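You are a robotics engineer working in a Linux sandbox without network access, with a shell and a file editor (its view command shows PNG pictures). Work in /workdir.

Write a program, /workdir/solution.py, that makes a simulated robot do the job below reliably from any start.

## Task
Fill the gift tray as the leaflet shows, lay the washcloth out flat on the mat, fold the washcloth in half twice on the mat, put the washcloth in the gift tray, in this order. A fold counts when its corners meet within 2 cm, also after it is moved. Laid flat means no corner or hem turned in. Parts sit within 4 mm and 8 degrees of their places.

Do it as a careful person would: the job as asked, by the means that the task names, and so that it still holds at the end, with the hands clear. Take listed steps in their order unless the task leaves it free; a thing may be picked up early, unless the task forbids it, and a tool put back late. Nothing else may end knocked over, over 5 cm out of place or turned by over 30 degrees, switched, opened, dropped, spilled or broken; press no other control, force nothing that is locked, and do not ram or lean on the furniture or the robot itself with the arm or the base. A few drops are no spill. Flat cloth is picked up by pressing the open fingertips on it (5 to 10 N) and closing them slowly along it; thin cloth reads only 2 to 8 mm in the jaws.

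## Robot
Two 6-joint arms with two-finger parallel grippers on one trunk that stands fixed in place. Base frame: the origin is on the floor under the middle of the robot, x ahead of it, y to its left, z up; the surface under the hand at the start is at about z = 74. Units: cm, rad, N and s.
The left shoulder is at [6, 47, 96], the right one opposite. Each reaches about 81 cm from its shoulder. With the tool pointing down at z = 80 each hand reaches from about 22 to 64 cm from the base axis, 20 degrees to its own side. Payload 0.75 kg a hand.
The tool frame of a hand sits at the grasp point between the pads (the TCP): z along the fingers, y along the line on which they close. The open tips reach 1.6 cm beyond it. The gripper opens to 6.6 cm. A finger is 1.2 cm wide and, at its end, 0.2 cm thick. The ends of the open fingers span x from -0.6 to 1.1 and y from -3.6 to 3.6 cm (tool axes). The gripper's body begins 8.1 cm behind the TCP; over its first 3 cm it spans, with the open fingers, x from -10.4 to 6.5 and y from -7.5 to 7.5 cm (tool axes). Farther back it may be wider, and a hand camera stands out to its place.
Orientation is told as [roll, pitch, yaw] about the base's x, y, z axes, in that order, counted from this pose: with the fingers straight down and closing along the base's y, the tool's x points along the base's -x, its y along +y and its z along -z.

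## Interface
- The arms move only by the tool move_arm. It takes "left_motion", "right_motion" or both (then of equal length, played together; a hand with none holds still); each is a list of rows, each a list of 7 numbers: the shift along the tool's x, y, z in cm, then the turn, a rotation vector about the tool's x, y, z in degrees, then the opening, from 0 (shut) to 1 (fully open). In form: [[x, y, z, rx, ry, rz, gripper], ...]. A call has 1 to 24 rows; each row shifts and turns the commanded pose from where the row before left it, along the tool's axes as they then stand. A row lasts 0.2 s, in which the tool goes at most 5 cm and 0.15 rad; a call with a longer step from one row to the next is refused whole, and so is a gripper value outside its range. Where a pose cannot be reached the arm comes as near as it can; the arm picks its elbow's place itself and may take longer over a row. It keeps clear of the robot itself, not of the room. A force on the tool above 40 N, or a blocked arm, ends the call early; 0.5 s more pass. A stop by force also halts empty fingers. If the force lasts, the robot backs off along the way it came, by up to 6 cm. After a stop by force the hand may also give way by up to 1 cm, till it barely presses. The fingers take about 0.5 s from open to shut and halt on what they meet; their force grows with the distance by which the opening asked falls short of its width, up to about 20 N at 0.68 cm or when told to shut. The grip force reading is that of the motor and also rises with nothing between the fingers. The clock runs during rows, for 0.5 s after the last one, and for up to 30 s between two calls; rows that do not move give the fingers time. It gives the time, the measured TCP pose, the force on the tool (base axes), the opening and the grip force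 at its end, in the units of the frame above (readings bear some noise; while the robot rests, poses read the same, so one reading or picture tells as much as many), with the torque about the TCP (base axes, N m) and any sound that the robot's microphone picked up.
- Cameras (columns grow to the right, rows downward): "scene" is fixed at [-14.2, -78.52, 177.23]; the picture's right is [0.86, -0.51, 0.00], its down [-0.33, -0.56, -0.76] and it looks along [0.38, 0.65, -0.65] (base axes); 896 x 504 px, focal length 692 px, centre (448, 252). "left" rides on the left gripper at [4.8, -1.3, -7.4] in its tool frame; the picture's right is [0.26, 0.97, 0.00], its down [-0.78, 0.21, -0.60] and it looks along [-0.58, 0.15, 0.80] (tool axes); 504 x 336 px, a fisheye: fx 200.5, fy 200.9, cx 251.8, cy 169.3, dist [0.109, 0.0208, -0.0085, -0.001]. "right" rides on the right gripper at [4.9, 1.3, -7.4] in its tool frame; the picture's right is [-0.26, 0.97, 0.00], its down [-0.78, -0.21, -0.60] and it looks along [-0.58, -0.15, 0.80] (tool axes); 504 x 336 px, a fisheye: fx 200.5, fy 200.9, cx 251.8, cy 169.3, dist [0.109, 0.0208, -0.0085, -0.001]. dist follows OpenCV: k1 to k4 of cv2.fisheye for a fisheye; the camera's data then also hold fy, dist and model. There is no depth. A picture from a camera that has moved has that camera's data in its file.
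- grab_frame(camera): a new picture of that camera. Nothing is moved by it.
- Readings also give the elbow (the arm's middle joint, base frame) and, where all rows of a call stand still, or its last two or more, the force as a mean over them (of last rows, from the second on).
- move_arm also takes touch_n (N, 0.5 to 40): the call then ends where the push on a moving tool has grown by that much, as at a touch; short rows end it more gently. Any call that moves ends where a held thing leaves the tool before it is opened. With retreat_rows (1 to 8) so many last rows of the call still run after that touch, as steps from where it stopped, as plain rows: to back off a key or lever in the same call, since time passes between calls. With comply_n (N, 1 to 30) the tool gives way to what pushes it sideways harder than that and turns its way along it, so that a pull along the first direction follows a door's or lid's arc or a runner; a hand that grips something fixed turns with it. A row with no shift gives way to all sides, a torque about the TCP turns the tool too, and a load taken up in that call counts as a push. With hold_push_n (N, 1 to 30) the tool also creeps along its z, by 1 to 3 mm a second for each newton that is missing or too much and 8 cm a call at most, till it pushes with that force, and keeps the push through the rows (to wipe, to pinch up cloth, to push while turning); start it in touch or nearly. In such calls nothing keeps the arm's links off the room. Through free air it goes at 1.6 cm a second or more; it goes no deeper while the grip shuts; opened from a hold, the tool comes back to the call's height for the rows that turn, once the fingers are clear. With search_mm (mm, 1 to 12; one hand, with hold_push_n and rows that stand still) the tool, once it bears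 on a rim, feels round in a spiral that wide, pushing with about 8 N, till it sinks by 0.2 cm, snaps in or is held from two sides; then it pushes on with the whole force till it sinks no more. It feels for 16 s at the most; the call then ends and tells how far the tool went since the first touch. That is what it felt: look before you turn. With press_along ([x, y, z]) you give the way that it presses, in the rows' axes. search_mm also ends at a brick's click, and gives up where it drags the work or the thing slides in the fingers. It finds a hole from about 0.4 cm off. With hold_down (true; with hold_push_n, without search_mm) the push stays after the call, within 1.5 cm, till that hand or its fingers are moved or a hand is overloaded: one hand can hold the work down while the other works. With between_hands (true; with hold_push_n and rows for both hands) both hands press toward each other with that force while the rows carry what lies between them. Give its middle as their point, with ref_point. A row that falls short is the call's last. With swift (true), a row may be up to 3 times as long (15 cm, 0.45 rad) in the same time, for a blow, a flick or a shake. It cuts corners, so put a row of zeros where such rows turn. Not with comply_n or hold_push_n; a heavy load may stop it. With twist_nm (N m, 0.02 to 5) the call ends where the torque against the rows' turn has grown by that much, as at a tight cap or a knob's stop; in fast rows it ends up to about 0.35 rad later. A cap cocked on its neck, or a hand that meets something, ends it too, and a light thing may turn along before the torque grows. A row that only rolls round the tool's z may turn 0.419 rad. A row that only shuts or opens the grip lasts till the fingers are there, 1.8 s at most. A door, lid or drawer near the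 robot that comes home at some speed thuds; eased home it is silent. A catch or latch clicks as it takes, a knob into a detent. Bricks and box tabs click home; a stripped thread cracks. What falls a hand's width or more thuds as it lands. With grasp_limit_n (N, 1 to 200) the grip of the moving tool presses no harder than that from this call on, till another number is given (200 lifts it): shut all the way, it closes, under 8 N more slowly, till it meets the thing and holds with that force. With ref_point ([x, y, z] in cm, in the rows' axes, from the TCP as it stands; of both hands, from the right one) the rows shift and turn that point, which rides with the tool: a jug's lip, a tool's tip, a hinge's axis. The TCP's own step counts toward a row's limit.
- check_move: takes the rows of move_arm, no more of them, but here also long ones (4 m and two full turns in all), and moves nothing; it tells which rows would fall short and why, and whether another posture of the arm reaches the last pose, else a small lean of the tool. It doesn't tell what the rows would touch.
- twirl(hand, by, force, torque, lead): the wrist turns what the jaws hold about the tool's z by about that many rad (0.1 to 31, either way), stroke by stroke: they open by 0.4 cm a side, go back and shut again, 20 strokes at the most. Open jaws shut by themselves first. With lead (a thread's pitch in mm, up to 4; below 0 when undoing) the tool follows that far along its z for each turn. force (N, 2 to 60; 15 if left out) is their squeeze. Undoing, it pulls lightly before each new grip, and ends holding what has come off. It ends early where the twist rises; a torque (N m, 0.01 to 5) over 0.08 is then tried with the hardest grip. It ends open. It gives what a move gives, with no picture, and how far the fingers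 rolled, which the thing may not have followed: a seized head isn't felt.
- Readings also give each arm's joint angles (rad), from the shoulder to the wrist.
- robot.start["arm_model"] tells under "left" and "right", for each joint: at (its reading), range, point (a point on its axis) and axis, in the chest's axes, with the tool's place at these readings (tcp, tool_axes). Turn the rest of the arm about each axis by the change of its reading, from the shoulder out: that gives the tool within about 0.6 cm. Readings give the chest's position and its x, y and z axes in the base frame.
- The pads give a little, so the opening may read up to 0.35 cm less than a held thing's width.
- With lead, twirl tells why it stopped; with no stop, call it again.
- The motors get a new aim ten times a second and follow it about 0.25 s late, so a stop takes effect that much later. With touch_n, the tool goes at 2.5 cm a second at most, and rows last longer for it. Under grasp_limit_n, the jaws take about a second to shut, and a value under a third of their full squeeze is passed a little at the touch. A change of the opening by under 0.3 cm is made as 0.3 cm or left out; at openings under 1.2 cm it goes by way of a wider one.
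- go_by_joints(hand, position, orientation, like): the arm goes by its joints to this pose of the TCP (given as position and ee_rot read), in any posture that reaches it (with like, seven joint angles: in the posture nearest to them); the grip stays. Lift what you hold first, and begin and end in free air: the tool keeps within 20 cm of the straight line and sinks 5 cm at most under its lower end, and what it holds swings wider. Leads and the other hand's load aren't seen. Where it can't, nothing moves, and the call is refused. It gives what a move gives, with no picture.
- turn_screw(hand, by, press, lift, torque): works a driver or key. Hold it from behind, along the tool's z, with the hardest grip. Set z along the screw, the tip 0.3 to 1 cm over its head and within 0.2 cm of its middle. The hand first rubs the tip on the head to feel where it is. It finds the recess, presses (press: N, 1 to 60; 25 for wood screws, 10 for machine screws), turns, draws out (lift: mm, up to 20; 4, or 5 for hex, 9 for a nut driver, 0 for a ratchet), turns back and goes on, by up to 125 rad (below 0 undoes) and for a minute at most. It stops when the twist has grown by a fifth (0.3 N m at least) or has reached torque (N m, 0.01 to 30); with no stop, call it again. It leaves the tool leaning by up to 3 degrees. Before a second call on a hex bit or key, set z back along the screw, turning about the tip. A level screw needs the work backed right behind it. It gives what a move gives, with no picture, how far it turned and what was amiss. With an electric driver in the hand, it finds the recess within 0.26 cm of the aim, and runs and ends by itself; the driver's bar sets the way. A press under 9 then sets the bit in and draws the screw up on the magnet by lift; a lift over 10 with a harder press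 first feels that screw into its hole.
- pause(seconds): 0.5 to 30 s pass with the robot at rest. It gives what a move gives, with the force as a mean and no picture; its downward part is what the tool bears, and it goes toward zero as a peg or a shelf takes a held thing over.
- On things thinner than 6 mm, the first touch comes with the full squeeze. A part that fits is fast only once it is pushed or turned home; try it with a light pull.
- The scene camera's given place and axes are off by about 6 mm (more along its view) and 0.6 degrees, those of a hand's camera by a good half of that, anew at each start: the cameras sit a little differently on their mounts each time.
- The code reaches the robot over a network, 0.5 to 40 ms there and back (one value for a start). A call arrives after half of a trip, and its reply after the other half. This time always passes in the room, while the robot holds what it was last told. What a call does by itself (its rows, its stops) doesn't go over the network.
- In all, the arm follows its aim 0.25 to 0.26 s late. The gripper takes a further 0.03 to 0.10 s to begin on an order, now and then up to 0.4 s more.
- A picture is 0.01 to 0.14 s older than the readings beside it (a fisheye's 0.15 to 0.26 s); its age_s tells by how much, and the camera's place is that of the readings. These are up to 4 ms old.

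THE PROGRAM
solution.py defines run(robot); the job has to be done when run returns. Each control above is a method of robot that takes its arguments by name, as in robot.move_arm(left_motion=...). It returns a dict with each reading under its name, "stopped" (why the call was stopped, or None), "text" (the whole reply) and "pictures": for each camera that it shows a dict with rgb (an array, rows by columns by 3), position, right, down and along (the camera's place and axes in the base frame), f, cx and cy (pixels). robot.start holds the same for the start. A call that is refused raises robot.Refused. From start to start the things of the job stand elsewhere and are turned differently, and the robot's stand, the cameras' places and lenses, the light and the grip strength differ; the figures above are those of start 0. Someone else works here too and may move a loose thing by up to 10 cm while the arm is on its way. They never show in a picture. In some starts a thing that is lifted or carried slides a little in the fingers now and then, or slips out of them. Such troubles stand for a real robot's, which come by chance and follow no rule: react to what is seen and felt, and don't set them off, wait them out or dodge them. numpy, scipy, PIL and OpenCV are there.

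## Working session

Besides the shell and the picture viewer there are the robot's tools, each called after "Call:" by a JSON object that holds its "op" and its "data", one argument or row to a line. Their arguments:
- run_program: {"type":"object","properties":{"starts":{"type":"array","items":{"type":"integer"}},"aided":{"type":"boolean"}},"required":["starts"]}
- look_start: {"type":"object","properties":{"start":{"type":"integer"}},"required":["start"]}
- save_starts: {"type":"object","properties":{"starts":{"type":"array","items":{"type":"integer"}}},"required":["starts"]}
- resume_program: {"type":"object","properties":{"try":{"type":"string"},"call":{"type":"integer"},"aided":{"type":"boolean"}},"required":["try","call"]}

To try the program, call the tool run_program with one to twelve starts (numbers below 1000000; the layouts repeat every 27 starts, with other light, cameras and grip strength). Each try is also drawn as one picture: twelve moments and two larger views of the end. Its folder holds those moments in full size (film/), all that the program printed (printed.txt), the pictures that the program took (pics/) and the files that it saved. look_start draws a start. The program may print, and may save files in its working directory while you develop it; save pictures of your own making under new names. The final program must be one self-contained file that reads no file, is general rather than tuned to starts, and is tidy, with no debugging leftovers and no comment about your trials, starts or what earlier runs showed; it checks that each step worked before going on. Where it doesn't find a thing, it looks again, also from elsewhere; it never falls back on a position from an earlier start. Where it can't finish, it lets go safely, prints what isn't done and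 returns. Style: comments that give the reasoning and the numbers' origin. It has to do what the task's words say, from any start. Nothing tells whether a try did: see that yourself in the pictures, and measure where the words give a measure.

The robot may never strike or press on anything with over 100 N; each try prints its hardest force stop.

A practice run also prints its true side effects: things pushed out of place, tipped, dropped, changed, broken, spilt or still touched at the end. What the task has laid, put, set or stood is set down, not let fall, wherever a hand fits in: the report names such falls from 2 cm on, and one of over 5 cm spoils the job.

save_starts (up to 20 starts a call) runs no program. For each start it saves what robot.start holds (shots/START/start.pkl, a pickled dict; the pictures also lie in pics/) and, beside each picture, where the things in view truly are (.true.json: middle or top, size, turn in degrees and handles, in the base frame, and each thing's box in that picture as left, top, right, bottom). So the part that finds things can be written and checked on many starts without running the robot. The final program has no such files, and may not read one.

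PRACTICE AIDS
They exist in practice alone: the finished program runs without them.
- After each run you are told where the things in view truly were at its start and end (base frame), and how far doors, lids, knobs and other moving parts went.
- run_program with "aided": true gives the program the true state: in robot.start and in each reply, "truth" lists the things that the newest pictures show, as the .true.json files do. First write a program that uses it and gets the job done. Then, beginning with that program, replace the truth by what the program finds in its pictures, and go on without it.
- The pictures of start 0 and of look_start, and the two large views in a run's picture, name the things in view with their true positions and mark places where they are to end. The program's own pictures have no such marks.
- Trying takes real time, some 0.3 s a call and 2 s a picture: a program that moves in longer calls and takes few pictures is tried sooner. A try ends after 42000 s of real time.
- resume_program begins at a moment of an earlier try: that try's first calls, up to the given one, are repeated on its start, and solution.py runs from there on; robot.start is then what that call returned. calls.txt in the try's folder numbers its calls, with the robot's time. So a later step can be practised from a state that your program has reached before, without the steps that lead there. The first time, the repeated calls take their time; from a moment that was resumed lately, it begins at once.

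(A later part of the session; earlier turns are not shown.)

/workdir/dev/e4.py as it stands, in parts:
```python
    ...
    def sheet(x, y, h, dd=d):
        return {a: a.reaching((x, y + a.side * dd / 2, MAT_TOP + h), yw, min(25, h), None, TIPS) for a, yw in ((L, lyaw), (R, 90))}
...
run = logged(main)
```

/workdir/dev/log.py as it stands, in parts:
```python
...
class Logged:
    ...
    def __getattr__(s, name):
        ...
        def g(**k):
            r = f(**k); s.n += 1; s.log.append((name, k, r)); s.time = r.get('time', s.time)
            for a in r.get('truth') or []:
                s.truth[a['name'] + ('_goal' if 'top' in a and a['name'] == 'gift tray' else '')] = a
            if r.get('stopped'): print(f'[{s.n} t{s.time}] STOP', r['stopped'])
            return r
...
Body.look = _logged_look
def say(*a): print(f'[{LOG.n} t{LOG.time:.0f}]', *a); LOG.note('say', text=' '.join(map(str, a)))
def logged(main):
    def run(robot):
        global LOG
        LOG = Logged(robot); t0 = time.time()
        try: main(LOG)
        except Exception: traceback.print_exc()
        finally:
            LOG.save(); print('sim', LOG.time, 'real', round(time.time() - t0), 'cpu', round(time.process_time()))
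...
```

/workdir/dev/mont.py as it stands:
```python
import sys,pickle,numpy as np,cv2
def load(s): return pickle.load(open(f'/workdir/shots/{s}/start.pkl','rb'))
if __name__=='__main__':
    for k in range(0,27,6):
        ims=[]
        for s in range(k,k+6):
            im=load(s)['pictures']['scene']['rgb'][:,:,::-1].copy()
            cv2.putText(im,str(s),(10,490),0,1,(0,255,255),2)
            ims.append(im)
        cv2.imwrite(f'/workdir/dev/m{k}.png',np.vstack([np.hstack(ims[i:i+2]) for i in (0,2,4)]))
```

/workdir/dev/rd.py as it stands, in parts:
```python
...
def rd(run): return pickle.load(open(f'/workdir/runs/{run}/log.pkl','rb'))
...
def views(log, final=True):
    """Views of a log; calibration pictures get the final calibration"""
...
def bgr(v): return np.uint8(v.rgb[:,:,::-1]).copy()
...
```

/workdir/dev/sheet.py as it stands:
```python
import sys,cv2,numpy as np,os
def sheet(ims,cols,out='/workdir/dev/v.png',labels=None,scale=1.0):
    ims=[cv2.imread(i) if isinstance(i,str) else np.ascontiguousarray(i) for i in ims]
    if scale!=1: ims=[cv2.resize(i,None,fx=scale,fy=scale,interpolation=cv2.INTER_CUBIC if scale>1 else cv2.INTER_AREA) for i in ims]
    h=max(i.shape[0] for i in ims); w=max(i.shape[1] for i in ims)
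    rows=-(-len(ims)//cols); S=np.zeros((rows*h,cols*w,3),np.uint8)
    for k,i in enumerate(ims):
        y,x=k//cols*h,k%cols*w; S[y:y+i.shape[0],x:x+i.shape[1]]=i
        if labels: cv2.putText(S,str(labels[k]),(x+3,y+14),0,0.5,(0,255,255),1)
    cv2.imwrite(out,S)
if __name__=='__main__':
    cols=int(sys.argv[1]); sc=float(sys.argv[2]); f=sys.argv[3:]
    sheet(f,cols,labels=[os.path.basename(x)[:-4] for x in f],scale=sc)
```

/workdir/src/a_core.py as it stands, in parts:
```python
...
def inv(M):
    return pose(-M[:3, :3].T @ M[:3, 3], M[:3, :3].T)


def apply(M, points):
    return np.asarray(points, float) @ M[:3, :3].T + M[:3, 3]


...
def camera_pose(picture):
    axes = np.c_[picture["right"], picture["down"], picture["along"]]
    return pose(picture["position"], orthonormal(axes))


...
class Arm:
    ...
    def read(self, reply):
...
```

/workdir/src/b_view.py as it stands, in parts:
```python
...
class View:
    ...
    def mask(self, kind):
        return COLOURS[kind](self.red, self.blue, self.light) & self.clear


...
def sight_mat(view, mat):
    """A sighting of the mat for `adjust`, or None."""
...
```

Call:
{"op": "run_program", "data": {
  "starts": [1,2,13,16,18,20,22,26],
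  "aided": true
}}

```text
start 1: the program ran to its end; ended at 80 s after 76 calls; force stops 0; side effects: none; picture: runs/006_start1/film.png
truly, at the start (base frame, cm): gift tray middle [40.0, -38.2, 75.2], turned -88.0 degrees; wooden insert middle [28.0, 31.2, 75.5], turned -89.0 degrees; lavender candle middle [32.7, -43.0, 77.0], turned -88.0 degrees; bath salts bottle middle [40.4, -33.7, 78.1], turned -88.0 degrees; lip balm middle [40.7, -42.7, 77.7], turned -88.0 degrees; honey soap middle [32.4, -34.5, 76.9], turned -80.0 degrees; gift card middle [38.0, 21.9, 78.3], turned -63.0 degrees; washcloth middle [50.0, 19.1, 76.3], its own corners [[49.2, 20.4, 74.3], [41.5, 13.3, 74.4], [58.6, 16.4, 74.6], [59.7, 24.1, 74.3]], 28% lying open; mat top [44.4, -6.0, 74.2], turned -90.0 degrees; gift tray top [36.7, -38.4, 74.5], turned -88.0 degrees; card rest middle [38.0, 21.9, 75.3], turned -63.0 degrees
truly, at the end (base frame, cm): gift tray middle [40.0, -38.2, 75.2], turned -88.0 degrees; wooden insert middle [28.0, 31.2, 75.5], turned -89.0 degrees; lavender candle middle [32.7, -43.0, 77.0], turned -88.0 degrees; bath salts bottle middle [40.4, -33.7, 78.1], turned -88.0 degrees; lip balm middle [40.7, -42.7, 77.7], turned -88.0 degrees; honey soap middle [32.4, -34.5, 76.9], turned -80.0 degrees; gift card middle [38.0, 21.9, 78.3], turned -63.0 degrees; washcloth middle [38.4, 7.2, 76.2], its own corners [[38.9, 15.7, 74.4], [35.4, 9.9, 79.7], [30.9, 15.1, 74.7], [47.3, 1.4, 74.5]], 28% lying open; mat top [44.4, -6.0, 74.2], turned -90.0 degrees; gift tray top [36.7, -38.4, 74.5], turned -88.0 degrees; card rest middle [38.0, 21.9, 75.3], turned -63.0 degrees
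[24 t22] variant 0
[28 t26] heap [[5.0, 26.4, 0.1], [-2.8, 19.3, 0.2], [14.3, 22.3, 0.4], [15.5, 30.0, 0.1]] 0.28
[28 t26] corner 1 out -146.05597085297163 yaw 33.94402914702838
[32 t34] pinch left off [ 0.06  0.18 -0.27] F [-2.7  2.4  7.5] then [ 0.22  0.04 -0.36] [-1.6  0.8  7.3] w 0.66 25.8
[41 t45] hang in tool [[1.7, 0.1, 1.5], [-5.9, -8.8, 14.8], [-5.7, 2.0, 20.7], [-3.7, 0.7, 5.2]] w 0.61
[46 t50] turned -53.436215068217784 [[-1.0, 1.6, -1.5], [2.5, -11.2, -17.0], [3.4, -3.9, -23.9], [0.4, -1.2, -7.8]]
[57 t58] second tilt 60 gap 2.2968792181448086 w 0.26 d 20.168617272279494 corner in tool [-0.   -0.01 -1.39] miss [ 0.12  0.02 -0.39]
[62 t64] sheet [[9.7, 7.8, 21.2], [5.8, 11.2, 31.8], [4.6, -10.6, 35.0], [3.4, 0.9, 9.0]] 0.18
[62 t64] w 0.42 0.2 [-2.4  1.8 -1.2] [-3.  -2.6 -1.9]
[67 t73] laid [[3.2, 12.9, 0.5], [-13.7, 13.7, 0.3], [-14.8, -12.0, 2.2], [7.2, -0.3, 0.3]] 0.65
[76 t80] flat [[-5.4, 21.7, 0.2], [-8.9, 16.0, 5.5], [-13.4, 21.2, 0.5], [2.9, 7.4, 0.3]] 0.28
sim 80.0 real 773 cpu 5

start 2: the program ran to its end; ended at 22 s after 24 calls; force stops 0; side effects: none; picture: runs/006_start2/film.png
truly, at the start (base frame, cm): gift tray middle [42.8, -43.3, 75.2], turned 2.0 degrees; wooden insert middle [23.2, 37.4, 75.5], turned 91.0 degrees; lavender candle middle [47.6, -50.6, 77.0], turned 2.0 degrees; bath salts bottle middle [38.3, -43.0, 78.1], turned 2.0 degrees; lip balm middle [47.3, -42.6, 77.7], turned 2.0 degrees; honey soap middle [39.1, -50.9, 76.9], turned 10.0 degrees; gift card middle [38.7, 42.2, 78.3], turned -93.0 degrees; washcloth middle [47.0, 37.1, 76.2], its own corners [[45.1, 38.7, 74.3], [40.2, 27.1, 76.4], [55.8, 33.6, 74.3], [55.8, 42.5, 74.3]], 30% lying open; mat top [39.4, -1.0, 74.2], turned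 -90.0 degrees; gift tray top [42.9, -46.6, 74.5], turned 2.0 degrees; leaflet middle [72.7, -15.5, 87.3], turned -84.0 degrees; card rest middle [38.7, 42.2, 75.3], turned -93.0 degrees
truly, at the end (base frame, cm): gift tray middle [42.8, -43.3, 75.2], turned 2.0 degrees; wooden insert middle [23.2, 37.4, 75.5], turned 91.0 degrees; lavender candle middle [47.6, -50.6, 77.0], turned 2.0 degrees; bath salts bottle middle [38.3, -43.0, 78.1], turned 2.0 degrees; lip balm middle [47.3, -42.6, 77.7], turned 2.0 degrees; honey soap middle [39.1, -50.9, 76.9], turned 10.0 degrees; gift card middle [38.7, 42.2, 78.3], turned -93.0 degrees; washcloth middle [47.0, 37.1, 76.2], its own corners [[45.1, 38.7, 74.3], [40.2, 27.1, 76.4], [55.8, 33.6, 74.3], [55.8, 42.5, 74.3]], 30% lying open; mat top [39.4, -1.0, 74.2], turned -90.0 degrees; gift tray top [42.9, -46.6, 74.5], turned 2.0 degrees; card rest middle [38.7, 42.2, 75.3], turned -93.0 degrees
Traceback (most recent call last):
  File "solution.py", line 729, in run
    try: main(LOG)
         ~~~~^^^^^
  File "solution.py", line 778, in main
    b = start_aided(robot); L, R = b.arms; lay = layout()
  File "solution.py", line 753, in start_aided
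    b = Body(robot); MAT, views = calibrate(b)
                                  ~~~~~~~~~^^^
  File "solution.py", line 691, in calibrate
    raise Trouble("the mat was not seen well enough to calibrate the arms")
<run_path>.Trouble: the mat was not seen well enough to calibrate the arms
sim 21.9 real 81 cpu 3

start 13: the program ran to its end; ended at 170 s after 146 calls; force stops 0; side effects: none; picture: runs/006_start13/film.png
truly, at the start (base frame, cm): gift tray middle [52.0, -37.7, 75.2], turned -20.0 degrees; wooden insert middle [29.9, 41.4, 75.5], turned -86.0 degrees; lavender candle middle [53.7, -46.2, 77.0], turned -20.0 degrees; bath salts bottle middle [48.0, -35.7, 78.1], turned -20.0 degrees; lip balm middle [56.4, -38.7, 77.7], turned -20.0 degrees; honey soap middle [45.7, -43.4, 76.9], turned -12.0 degrees; gift card middle [46.0, 45.6, 78.3], turned -118.0 degrees; washcloth middle [50.8, 29.9, 76.1], its own corners [[48.9, 31.4, 74.3], [45.4, 20.2, 75.5], [60.4, 26.0, 74.3], [57.8, 38.4, 74.3]], 31% lying open; mat top [44.4, 4.0, 74.2], turned -90.0 degrees; gift tray top [50.9, -40.8, 74.5], turned -20.0 degrees; card rest middle [46.0, 45.6, 75.3], turned -118.0 degrees; leaflet middle [76.7, 13.0, 87.3], turned -92.0 degrees
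truly, at the end (base frame, cm): gift tray middle [52.0, -37.7, 75.2], turned -20.0 degrees; wooden insert middle [29.9, 41.4, 75.5], turned -86.0 degrees; lavender candle middle [53.7, -46.2, 77.0], turned -20.0 degrees; bath salts bottle middle [48.0, -35.7, 78.1], turned -20.0 degrees; honey soap middle [45.7, -43.4, 76.9], turned -12.0 degrees; gift card middle [46.0, 45.6, 78.3], turned -118.0 degrees; washcloth middle [38.1, 6.7, 76.3], its own corners [[37.0, -0.6, 75.1], [36.2, 10.6, 79.8], [34.1, -3.9, 74.7], [44.6, 6.5, 74.5]], 27% lying open; mat top [44.4, 4.0, 74.2], turned -90.0 degrees; card rest middle [46.0, 45.6, 75.3], turned -118.0 degrees
[24 t23] variant 2
[28 t27] heap [[4.9, 27.3, 0.1], [1.2, 16.2, 1.3], [16.3, 21.8, 0.1], [13.9, 34.2, 0.1]] 0.31
[28 t27] corner 1 out -119.86358427064646 yaw -119.86358427064644
[32 t35] pinch left off [ 0.06 -0.05 -0.44] F [-1.5  0.5  9.3] then [ 0.17 -0.05 -0.45] [-0.2 -1.3  6.3] w 0.85 19.7
[41 t46] hang in tool [[-1.4, -0.3, -1.0], [1.2, -7.8, 24.0], [3.9, 4.5, 37.9], [-2.1, -1.8, 25.1]] w 0.8
[46 t52] turned -12.127946314550137 [[1.3, -0.2, 1.1], [-2.9, -7.6, -23.8], [-3.7, 4.5, -38.0], [3.4, 0.5, -24.6]]
[57 t60] second tilt 45 gap -2.9457637499513263 w 0.26 d 25.051464323207952 corner in tool [ 0.89 -0.01 -1.41] miss [ 0.17 -0.01 -0.27]
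[62 t66] sheet [[0.0, 16.1, 8.1], [4.2, 11.2, 35.1], [3.8, -13.2, 34.7], [5.0, -12.8, 7.2]] 0.12
[62 t66] w 0.41 0.26 [-2.8 -0.3 -1.4] [-3.  -0.9 -2.2]
[67 t76] laid [[9.8, 17.3, 1.0], [-16.1, 11.3, 2.3], [-16.5, -12.9, 2.5], [10.5, -12.5, 0.3]] 0.91
[76 t82] flat [[9.8, 17.3, 1.1], [-19.0, 17.2, 0.3], [-19.4, -11.3, 0.5], [10.5, -12.5, 0.3]] 0.99
[80 t90] pinch left off [-0.06  0.05 -0.54] F [-2.9  1.7  9.4] then [-0.11 -0.21 -0.52] [-1.3 -1.5  8.2] w 0.27 21.4
[87 t99] pinch right off [ 0.08 -0.11 -0.45] F [-3.6 -1.9  6.4] then [ 0.08  0.23 -0.45] [-3.8 -1.2  6.3] w 0.0 16.3
[91 t101] picked [[9.5, 17.5, 1.5], [-18.2, 17.4, 0.3], [-16.8, -12.3, 0.5], [13.0, -10.2, 0.3]] 1.0
[94 t108] over [[-17.3, 16.1, 1.3], [-18.3, 17.4, 0.3], [-16.1, -12.3, 0.5], [5.4, 1.1, 0.3]] 0.59
[96 t108] w 0.24 0.0
[103 t116] fold1 [[-18.2, 16.5, 2.0], [-18.4, 17.0, 0.3], [-16.1, -12.5, 0.5], [5.4, 1.1, 0.3]] 0.59
[103 t116] gaps [np.float64(1.8), np.float64(25.4)]
[108 t126] pinch left off [-0.06  0.14 -0.64] F [-2.7  1.4 10.6] then [ 0.02  0.11 -0.58] [-0.7  0.8  8.8] w 0.48 21.1
[114 t132] mid2 [[-10.4, 4.5, 15.2], [-7.1, 12.7, 5.9], [-16.5, -10.0, 0.5], [5.2, 4.0, 0.3]] 0.44
[118 t135] over2 [[-3.8, -3.0, 1.0], [-5.9, 7.6, 4.3], [-16.5, -10.0, 0.5], [5.2, 3.5, 0.3]] 0.39
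[126 t143] fold2 [[-5.5, -4.0, 0.8], [-8.1, 8.3, 4.2], [-16.2, -9.9, 0.5], [4.7, 4.5, 0.3]] 0.39
[126 t143] spread 25.38936785349332
[131 t153] pinch right off [-0.12  0.38 -0.01] F [-2.9 -5.4  7.9] then [ 0.2   0.67 -0.02] [-0.3 -3.3  8.3] w 1.89 19.1
[137 t160] lifted [[-2.7, -11.8, 17.8], [0.1, -3.5, 26.0], [-8.0, -7.2, 5.6], [2.1, 0.4, 14.2]] 0.13
[146 t170] carried [[-7.5, -4.5, 0.9], [-8.1, 6.7, 5.6], [-10.4, -7.8, 0.5], [0.2, 2.5, 0.3]] 0.27
[146 t170] spread 15.513542471015445
sim 170.3 real 1377 cpu 6

start 16: the program ran to its end; ended at 24 s after 24 calls; force stops 0; side effects: none; picture: runs/006_start16/film.png
truly, at the start (base frame, cm): gift tray middle [46.8, -44.6, 75.2], turned -110.0 degrees; wooden insert middle [28.6, 26.8, 75.5], turned -85.0 degrees; lavender candle middle [38.2, -46.3, 77.0], turned -110.0 degrees; bath salts bottle middle [48.8, -40.6, 78.1], turned -110.0 degrees; lip balm middle [45.8, -49.0, 77.7], turned -110.0 degrees; honey soap middle [41.2, -38.3, 76.9], turned -102.0 degrees; gift card middle [37.0, 36.5, 78.3], turned -110.0 degrees; washcloth middle [57.2, 31.7, 76.1], its own corners [[54.8, 33.9, 74.3], [49.7, 22.5, 75.0], [66.8, 26.0, 74.3], [66.0, 38.0, 74.3]], 33% lying open; mat top [44.4, -6.0, 74.2], turned -90.0 degrees; gift tray top [43.7, -43.5, 74.5], turned -110.0 degrees
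truly, at the end (base frame, cm): gift tray middle [46.8, -44.6, 75.2], turned -110.0 degrees; wooden insert middle [28.6, 26.8, 75.5], turned -85.0 degrees; lavender candle middle [38.2, -46.3, 77.0], turned -110.0 degrees; bath salts bottle middle [48.8, -40.6, 78.1], turned -110.0 degrees; lip balm middle [45.8, -49.0, 77.7], turned -110.0 degrees; honey soap middle [41.2, -38.3, 76.9], turned -102.0 degrees; gift card middle [37.0, 36.5, 78.3], turned -110.0 degrees; washcloth middle [57.2, 31.7, 76.1], its own corners [[54.8, 33.9, 74.3], [49.7, 22.5, 75.0], [66.8, 26.0, 74.3], [66.0, 38.0, 74.3]], 33% lying open; mat top [44.4, -6.0, 74.2], turned -90.0 degrees; gift tray top [43.7, -43.5, 74.5], turned -110.0 degrees; card rest middle [37.0, 36.5, 75.3], turned -110.0 degrees
Traceback (most recent call last):
  File "solution.py", line 729, in run
    try: main(LOG)
         ~~~~^^^^^
  File "solution.py", line 778, in main
    b = start_aided(robot); L, R = b.arms; lay = layout()
  File "solution.py", line 753, in start_aided
    b = Body(robot); MAT, views = calibrate(b)
                                  ~~~~~~~~~^^^
  File "solution.py", line 691, in calibrate
    raise Trouble("the mat was not seen well enough to calibrate the arms")
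<run_path>.Trouble: the mat was not seen well enough to calibrate the arms
sim 23.3 real 80 cpu 4

start 18: the program ran to its end; ended at 80 s after 77 calls; force stops 0; side effects: none; picture: runs/006_start18/film.png
truly, at the start (base frame, cm): gift tray middle [37.3, -45.2, 75.2], turned 134.0 degrees; wooden insert middle [24.6, 34.1, 75.5], turned -81.0 degrees; lavender candle middle [39.7, -36.8, 77.0], turned 134.0 degrees; bath salts bottle middle [40.1, -48.8, 78.1], turned 134.0 degrees; lip balm middle [33.9, -42.3, 77.7], turned 134.0 degrees; honey soap middle [45.5, -43.0, 76.9], turned 142.0 degrees; gift card middle [37.5, 42.1, 78.3], turned -62.0 degrees; washcloth middle [55.7, 30.3, 75.9], its own corners [[52.8, 31.4, 74.3], [55.2, 16.0, 74.5], [65.9, 31.0, 74.3], [60.0, 40.5, 74.3]], 34% lying open; mat top [39.4, -1.0, 74.2], turned -90.0 degrees; gift tray top [39.7, -42.9, 74.5], turned 134.0 degrees; card rest middle [37.5, 42.1, 75.3], turned -62.0 degrees
truly, at the end (base frame, cm): gift tray middle [37.3, -45.2, 75.2], turned 134.0 degrees; wooden insert middle [24.6, 34.1, 75.5], turned -81.0 degrees; lavender candle middle [39.7, -36.8, 77.0], turned 134.0 degrees; bath salts bottle middle [40.1, -48.8, 78.1], turned 134.0 degrees; lip balm middle [33.9, -42.3, 77.7], turned 134.0 degrees; honey soap middle [45.5, -43.0, 76.9], turned 142.0 degrees; washcloth middle [41.4, 13.6, 75.5], its own corners [[43.8, 2.5, 80.4], [24.1, 11.1, 75.4], [52.5, 8.0, 74.7], [35.8, 15.1, 74.5]], 41% lying open; mat top [39.4, -1.0, 74.2], turned -90.0 degrees; gift tray top [39.7, -42.9, 74.5], turned 134.0 degrees; card rest middle [37.5, 42.1, 75.3], turned -62.0 degrees; leaflet middle [73.5, -14.0, 87.3], turned -86.0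 degrees
[24 t22] variant 4
[28 t26] heap [[13.3, 32.4, 0.1], [15.8, 17.0, 0.3], [26.4, 32.0, 0.1], [20.5, 41.5, 0.1]] 0.34
[28 t26] corner 1 out -91.91120101716777 yaw -91.91120101716777
[33 t35] pinch left off [-0.06 -0.06 -0.4 ] F [-5.9  3.9  7.3] then [ 0.3  -0.24 -0.43] [-2.9  1.9  5.9] w 0.34 32.9
[42 t46] hang in tool [[-2.2, -0.1, 0.1], [-6.4, 3.0, 25.5], [5.6, -2.1, 38.2], [-7.6, 3.0, 22.9]] w 0.31
[47 t50] turned -130.87106275181114 [[-1.7, -1.5, -0.1], [-1.7, -6.2, -25.7], [1.9, 5.9, -38.2], [-2.3, -7.5, -22.9]]
[58 t58] second tilt 48 gap -0.19546819811734384 w 0.0 d 24.707993595663794 corner in tool [ 0.61 -1.79 -1.93] miss [-0.1  -0.18 -0.64]
[63 t64] sheet [[8.7, 4.0, 10.6], [7.7, 10.3, 34.7], [9.7, 5.7, 8.2], [-0.4, 17.7, 0.5]] 0.18
[63 t64] w 0.31 0.0 [-3.3  2.5 -2.8] [-3.3 -0.8 -2.4]
[68 t74] laid [[4.5, 3.4, 6.1], [-13.2, 9.9, 1.1], [13.1, 9.0, 0.4], [-3.7, 16.0, 0.3]] 0.41
[77 t80] flat [[4.4, 3.5, 6.2], [-15.3, 12.1, 1.2], [13.1, 9.0, 0.5], [-3.6, 16.1, 0.3]] 0.41
sim 80.3 real 611 cpu 5

start 20: the program ran to its end; ended at 81 s after 76 calls; force stops 0; side effects: none; picture: runs/006_start20/film.png
truly, at the start (base frame, cm): gift tray middle [45.6, -44.9, 75.2], turned 112.0 degrees; wooden insert middle [23.4, 30.1, 75.5], turned -97.0 degrees; lavender candle middle [50.8, -37.8, 77.0], turned 112.0 degrees; bath salts bottle middle [46.9, -49.2, 78.1], turned 112.0 degrees; lip balm middle [43.4, -40.9, 77.7], turned 112.0 degrees; honey soap middle [54.1, -45.7, 76.9], turned 120.0 degrees; gift card middle [32.7, 26.9, 78.3], turned -100.0 degrees; washcloth middle [45.0, 31.6, 76.0], its own corners [[42.4, 34.0, 74.3], [36.8, 22.5, 75.6], [53.0, 28.0, 74.4], [54.6, 36.7, 74.3]], 31% lying open; mat top [39.4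, -1.0, 74.2], turned -90.0 degrees; gift tray top [48.7, -43.6, 74.5], turned 112.0 degrees; card rest middle [32.7, 26.9, 75.3], turned -100.0 degrees; leaflet middle [76.8, -12.6, 87.3], turned -82.0 degrees
truly, at the end (base frame, cm): gift tray middle [45.6, -44.9, 75.2], turned 112.0 degrees; wooden insert middle [23.4, 30.1, 75.5], turned -97.0 degrees; lavender candle middle [50.8, -37.8, 77.0], turned 112.0 degrees; bath salts bottle middle [46.9, -49.2, 78.1], turned 112.0 degrees; lip balm middle [43.4, -40.9, 77.7], turned 112.0 degrees; honey soap middle [54.1, -45.7, 76.9], turned 120.0 degrees; gift card middle [32.6, 26.9, 78.3], turned -100.0 degrees; washcloth middle [38.0, 0.8, 74.7], its own corners [[48.0, -0.4, 74.5], [22.5, 11.8, 74.7], [23.1, -11.2, 74.6], [52.9, -13.1, 74.5]], 77% lying open; mat top [39.4, -1.0, 74.2], turned -90.0 degrees; gift tray top [48.7, -43.6, 74.5], turned 112.0 degrees; card rest middle [32.7, 26.9, 75.3], turned -100.0 degrees
[24 t23] variant 5
[28 t26] heap [[3.1, 35.0, 0.1], [-2.5, 23.5, 1.4], [13.7, 29.0, 0.2], [15.3, 37.7, 0.1]] 0.31
[28 t26] corner 1 out -132.17038592628614 yaw -42.170385926286144
[32 t33] pinch left off [-0.01  0.08 -0.23] F [-2.4  1.   9.6] then [0.27 0.04 0.02] [ 0.5 -0.4  8.9] w 0.76 29.4
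[41 t44] hang in tool [[0.4, -0.2, -1.4], [3.3, -8.2, 21.9], [-2.2, 6.7, 37.8], [4.9, 4.2, 23.7]] w 0.7
[46 t48] turned 0.7553472565253827 [[-0.2, -0.1, 1.5], [-5.2, -7.5, -21.5], [4.4, 6.5, -37.7], [-6.9, 0.6, -24.5]]
[57 t56] second tilt 54 gap 5.993839770788154 w 0.23 d 23.30596549279543 corner in tool [ 0.63 -0.   -2.  ] miss [ 0.28 -0.07 -0.38]
[62 t62] sheet [[7.9, -0.1, 10.6], [7.2, 11.6, 35.2], [7.0, -11.8, 35.5], [5.8, -13.0, 7.0]] 0.11
[62 t62] w 0.63 0.23 [-3.8  1.9 -1.7] [-2.8 -1.1 -1.8]
[67 t72] laid [[8.6, 0.6, 0.3], [-12.7, 11.0, 3.2], [-13.4, -11.2, 2.8], [13.5, -12.1, 0.3]] 0.69
[76 t81] flat [[8.6, 0.6, 0.3], [-16.9, 12.8, 0.5], [-16.3, -10.2, 0.4], [13.5, -12.1, 0.3]] 0.77
sim 80.6 real 686 cpu 5

start 22: the program ran to its end; ended at 85 s after 76 calls; force stops 0; side effects: none; picture: runs/006_start22/film.png
truly, at the start (base frame, cm): gift tray middle [45.4, -45.3, 75.2], turned 171.0 degrees; wooden insert middle [24.1, 19.0, 75.5], turned -98.0 degrees; lavender candle middle [42.1, -37.2, 77.0], turned 171.0 degrees; bath salts bottle middle [49.8, -46.4, 78.1], turned 171.0 degrees; lip balm middle [40.9, -45.1, 77.7], turned 171.0 degrees; honey soap middle [50.5, -38.4, 76.9], turned 179.0 degrees; gift card middle [38.4, 29.6, 78.3], turned -99.0 degrees; washcloth middle [52.1, 24.0, 76.1], its own corners [[49.9, 25.4, 74.3], [51.6, 12.6, 74.7], [62.1, 22.8, 74.3], [57.6, 33.9, 74.3]], 31% lying open; mat top [39.4, -11.0, 74.2], turned -90.0 degrees; gift tray top [45.9, -42.0, 74.5], turned 171.0 degrees; card rest middle [38.4, 29.6, 75.3], turned -99.0 degrees; leaflet middle [76.1, -18.2, 87.3], turned -81.0 degrees
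truly, at the end (base frame, cm): gift tray middle [45.4, -45.3, 75.2], turned 171.0 degrees; wooden insert middle [24.1, 19.0, 75.5], turned -98.0 degrees; lavender candle middle [42.1, -37.2, 77.0], turned 171.0 degrees; bath salts bottle middle [49.8, -46.4, 78.1], turned 171.0 degrees; lip balm middle [40.9, -45.1, 77.7], turned 171.0 degrees; honey soap middle [50.5, -38.4, 76.9], turned 179.0 degrees; washcloth middle [36.6, -6.3, 74.9], its own corners [[41.6, 2.9, 74.5], [20.8, 1.8, 74.5], [23.5, -19.7, 74.8], [48.0, -19.6, 74.5]], 78% lying open; mat top [39.4, -11.0, 74.2], turned -90.0 degrees; gift tray top [45.9, -42.0, 74.5], turned 171.0 degrees; card rest middle [38.4, 29.6, 75.3], turned -99.0 degrees
[24 t23] variant 6
[28 t27] heap [[10.6, 36.4, 0.1], [12.3, 23.6, 0.5], [22.8, 33.7, 0.1], [18.4, 44.8, 0.1]] 0.31
[28 t27] corner 1 out -92.73473757931552 yaw -92.73473757931552
[32 t35] pinch left off [ 0.03  0.18 -0.66] F [-3.6  2.3  9.3] then [ 0.29  0.15 -0.67] [-0.4  1.3  6.5] w 0.61 23.9
[41 t46] hang in tool [[-1.8, -0.4, -0.3], [-3.9, -4.0, 21.8], [7.8, -1.1, 34.5], [-0.3, -2.3, 24.2]] w 0.56
[46 t50] turned -67.27569119783746 [[0.4, -2.0, 0.4], [-6.5, -7.2, -20.5], [2.5, 6.7, -34.7], [-6.4, -1.9, -23.5]]
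[57 t58] second tilt 57 gap 3.5313193250587602 w 0.23 d 22.204871083557823 corner in tool [ 0.85  0.04 -2.43] miss [ 0.27  0.05 -0.32]
[62 t64] sheet [[1.2, 15.9, 9.1], [6.5, 9.0, 35.2], [7.0, -11.7, 35.8], [7.3, -10.7, 7.2]] 0.1
[62 t64] w 0.41 0.22 [-2.9  2.7 -1.6] [-0.9  1.1  0.2]
[67 t74] laid [[2.7, 14.1, 0.3], [-13.0, 9.5, 1.6], [-12.3, -11.3, 3.4], [8.6, -8.8, 0.3]] 0.69
[76 t85] flat [[2.3, 13.9, 0.3], [-18.5, 12.9, 0.3], [-15.9, -8.6, 0.6], [8.6, -8.6, 0.3]] 0.78
sim 84.7 real 702 cpu 5

start 26: the program ran to its end; ended at 163 s after 146 calls; force stops 0; side effects: none; picture: runs/006_start26/film.png
truly, at the start (base frame, cm): gift tray middle [44.0, -46.5, 75.2], turned 120.0 degrees; wooden insert middle [26.9, 27.2, 75.5], turned -89.0 degrees; lavender candle middle [48.2, -38.8, 77.0], turned 120.0 degrees; bath salts bottle middle [45.8, -50.6, 78.1], turned 120.0 degrees; lip balm middle [41.3, -42.9, 77.7], turned 120.0 degrees; honey soap middle [52.5, -46.1, 76.9], turned 128.0 degrees; gift card middle [45.1, 34.6, 78.3], turned -105.0 degrees; washcloth middle [52.1, 27.3, 76.1], its own corners [[49.6, 28.8, 74.3], [47.1, 16.5, 75.5], [61.2, 22.1, 74.3], [59.4, 34.9, 74.3]], 32% lying open; mat top [44.4, -6.0, 74.2], turned -90.0 degrees; gift tray top [46.8, -44.8, 74.5], turned 120.0 degrees; card rest middle [45.1, 34.6, 75.3], turned -105.0 degrees
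truly, at the end (base frame, cm): gift tray middle [44.0, -46.5, 75.2], turned 120.0 degrees; wooden insert middle [26.9, 27.2, 75.5], turned -89.0 degrees; lavender candle middle [48.2, -38.8, 77.0], turned 120.0 degrees; bath salts bottle middle [45.8, -50.6, 78.1], turned 120.0 degrees; lip balm middle [41.3, -42.9, 77.7], turned 120.0 degrees; honey soap middle [52.5, -46.1, 76.9], turned 128.0 degrees; gift card middle [45.1, 34.6, 78.3], turned -105.0 degrees; washcloth middle [35.9, 6.3, 76.0], its own corners [[26.2, 1.4, 76.5], [39.4, 14.9, 74.3], [31.8, -2.1, 75.4], [32.4, 12.8, 75.1]], 36% lying open; mat top [44.4, -6.0, 74.2], turned -90.0 degrees; gift tray top [46.8, -44.8, 74.5], turned 120.0 degrees; card rest middle [45.1, 34.6, 75.3], turned -105.0 degrees
[24 t22] variant 7
[28 t26] heap [[5.0, 34.8, 0.1], [2.6, 22.5, 1.3], [16.6, 28.2, 0.1], [14.7, 41.0, 0.1]] 0.32
[28 t26] corner 1 out -114.47426059566774 yaw -24.474260595667737
[32 t33] pinch left off [-0.    0.05 -0.47] F [-4.   2.1 10. ] then [ 0.26  0.3  -0.46] [0.1 2.9 7.6] w 0.48 22.2
[41 t44] hang in tool [[-2.4, -0.8, -0.1], [0.8, -7.9, 22.2], [-0.2, 5.1, 38.3], [-4.6, -4.0, 25.6]] w 0.48
[46 t47] turned -16.287766098104747 [[2.1, -1.4, 0.2], [-1.2, -9.5, -22.1], [1.4, 4.8, -38.3], [3.5, -5.6, -25.5]]
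[57 t54] second tilt 51 gap -4.235579015164506 w 0.24 d 23.79914499810223 corner in tool [ 0.48 -0.03 -1.2 ] miss [ 0.04 -0.04 -0.29]
[62 t61] sheet [[1.2, 15.0, 7.4], [4.2, 9.8, 34.2], [4.4, -12.5, 34.6], [2.1, -12.7, 6.2]] 0.15
[62 t61] w 0.45 0.24 [-3.   2.5 -1.6] [-3.6 -2.  -1.8]
[67 t70] laid [[3.7, 13.0, 0.5], [-16.6, 9.1, 1.4], [-15.9, -11.9, 2.4], [12.4, -11.7, 0.3]] 0.83
[76 t76] flat [[3.7, 13.0, 0.5], [-18.9, 15.1, 0.3], [-16.5, -13.0, 1.2], [12.5, -11.7, 0.3]] 0.9
[80 t83] pinch left off [ 0.2  -0.18 -0.35] F [-2.7  2.8  7.8] then [ 0.13 -0.45 -0.32] [-1.6  0.6  7.8] w 0.51 22.2
[87 t92] pinch right off [ 0.27  0.2  -0.44] F [-0.6 -0.5  6.4] then [-0.21  0.67 -0.56] [-4.7 -2.   8.8] w 0.0 17.7
[91 t94] picked [[4.5, 15.4, 0.3], [-18.3, 16.3, 0.3], [-15.3, -12.7, 1.1], [13.7, -8.9, 0.3]] 0.9
[94 t101] over [[-14.2, 10.1, 3.1], [-19.2, 16.6, 0.3], [-14.2, -12.7, 0.3], [3.6, 8.1, 2.6]] 0.46
[96 t101] w 0.45 0.0
[103 t109] fold1 [[-16.1, 7.2, 3.2], [-19.1, 16.5, 0.3], [-14.0, -12.3, 0.6], [3.7, 8.4, 2.4]] 0.48
[103 t109] gaps [np.float64(10.2), np.float64(27.3)]
[108 t119] pinch right off [-0.1   0.16 -0.74] F [-0.1 -1.6  6.5] then [-0.46  0.71 -0.73] [-0.4  0.3  8.4] w 0.42 22.2
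[114 t124] mid2 [[-15.2, 7.5, 3.6], [-19.0, 16.4, 0.3], [-13.2, -9.6, 5.7], [-4.1, 13.7, 12.1]] 0.32
[118 t128] over2 [[-15.2, 7.7, 3.6], [-19.0, 16.5, 0.3], [-18.1, 0.7, 0.3], [-8.8, 18.1, 4.4]] 0.25
[126 t134] fold2 [[-19.8, 7.2, 3.3], [-18.5, 15.8, 0.3], [-18.2, 0.2, 0.3], [-8.7, 19.0, 1.4]] 0.27
[126 t134] spread 21.137880688470165
[131 t145] pinch right off [-0.05  0.16 -0.22] F [-0.9 -1.1  8.4] then [ 0.06  0.34 -0.15] [ 0.3 -0.9 10.4] w 1.38 19.8
[137 t151] lifted [[-6.5, 12.8, 20.4], [-8.4, 19.0, 0.3], [-5.8, 15.2, 13.2], [-6.1, 23.6, 16.1]] 0.15
[146 t163] carried [[-18.2, 7.3, 2.3], [-5.1, 20.9, 0.1], [-12.6, 3.8, 1.2], [-12.1, 18.7, 0.9]] 0.36
[146 t163] spread 19.008682226814148
sim 162.9 real 1362 cpu 6
```

```bash
cd /workdir
sed -i "s/^def say(\*a): print(f'\[{LOG.n} t{LOG.time:.0f}\]', \*a); LOG.note/def say(*a): LOG.note/; s/if r.get('stopped'): print(f'\[{s.n} t{s.time}\] STOP', r\['stopped'\])/if r.get('stopped'): s.note('say', text='STOP ' + str(r['stopped']))\n            if 'out of reach' in r['text']: s.note('say', text='SHORT ' + str([l for l in r['text'].split(chr(10)) if 'out of reach' in l]))/; s/except Exception: traceback.print_exc()/except Exception as e: LOG.note('say', text=traceback.format_exc()); print('EXC', repr(e))/" dev/log.py
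cat >> dev/rd.py <<'EOF'
def says(run, grep=''):
    for n,k,r in rd(run):
        if n=='note' and k['tag']=='say' and grep in k['text']: print(f"[{k['n']} t{k['time']:.0f}]",k['text'])
def shots(log):
    """(call number, camera, picture, scene tag)"""
    out=[]; n=0
    for i,(nm,k,r) in enumerate(log):
        if nm in('note','start'): continue
        n+=1
        if nm=='grab_frame':
            nx=log[i+1][1] if i+1<len(log) else {}
            out.append((n,k['camera'],r['pictures'][k['camera']],nx.get('name','')))
    return out
def crop(p,P,half=130):
    C=inv(camera_pose(p)); c=apply(C,P); u=np.array([p['cx'],p['cy']])+p['f']*c[:2]/c[2]; h=int(half*140/c[2])
    im=cv2.getRectSubPix(np.ascontiguousarray(p['rgb'][:,:,::-1]),(3*h,2*h),tuple(map(float,u))); return cv2.resize(im,(504,336),interpolation=cv2.INTER_CUBIC)
def film(run,lo=0,hi=9999,cams=('scene','left','right'),cols=5,scale=0.75,P=(40,0,85),half=130,out='/workdir/dev/v.png',show=True):
    S=[s for s in shots(rd(run)) if lo<=s[0]<=hi and s[1] in cams]
    ims=[crop(p,P,half) if c=='scene' else p['rgb'][:,:,::-1] for n,c,p,t in S]; lab=[f'{run[-2:]} {n} {c[0]} {t}' for n,c,p,t in S]
    if show: sheet(ims,cols,labels=lab,scale=scale,out=out)
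    return ims,lab
EOF
cat > /tmp/a.py <<'EOF'
exec(open('/workdir/dev/rd.py').read())
film('006_start13',25,104,cols=6,scale=0.65,P=(42,4,88),half=150)
EOF
python /tmp/a.py
```

```text
(no output)
```

View /workdir/dev/v.png

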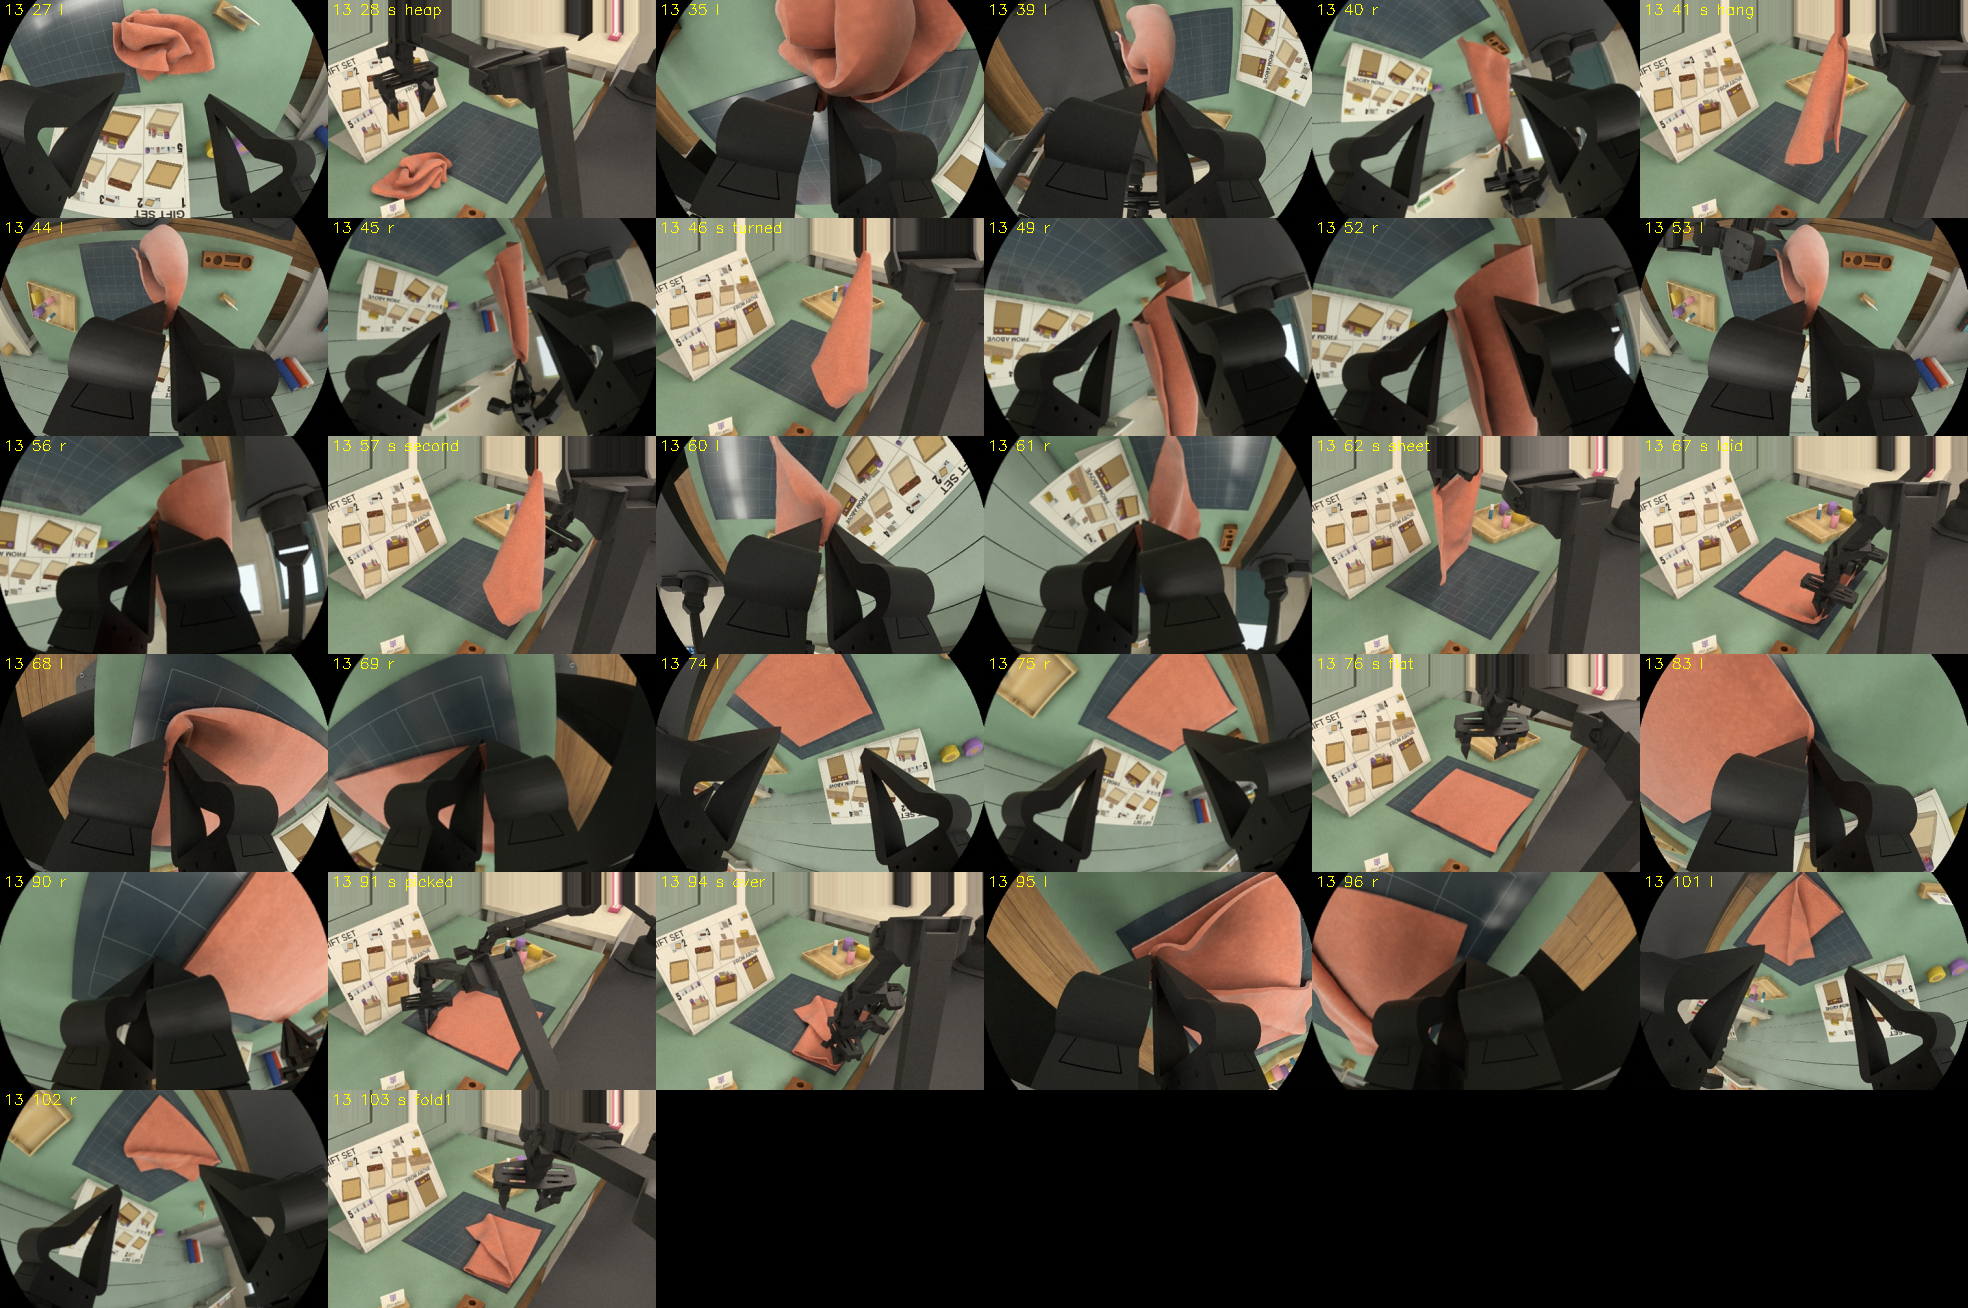

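```bash
cd /workdir
cat > /tmp/a.py <<'EOF'
exec(open('/workdir/dev/rd.py').read())
ims=[];lab=[]
for s in (20,22,26,18):
    for lo,hi in ((39,40),(60,60),(74,75)):
        o=1 if s==18 else 0
        a,b=film(f'006_start{s}',lo+o,hi+o,show=False); ims+=a; lab+=b
    a,b=film(f'006_start{s}',76+o,76+o,show=False,P=(40,0,75),half=110); ims+=a; lab+=b
for s in (2,16):
    log=rd(f'006_start{s}'); V=views(log)
    for v in V[:6]:
        im=bgr(v); im[v.mask('mat')]=(255,0,0); im[v.mask('table')]//=2; ims.append(im); lab.append(f'{s} {sight_mat(v,None) is not None}')
    print([k['colour'] for n,k,r in log if n=='note' and k['tag']=='view'][:2])
sheet(ims,6,labels=lab,scale=0.6)
EOF
python /tmp/a.py
```

```text
[array([134.8 , 162.6 , 140.36], dtype=float32), array([153.68, 186.92, 163.56], dtype=float32)]
[array([133.84, 152.6 , 123.8 ], dtype=float32), array([129.48, 149.76, 121.88], dtype=float32)]
```

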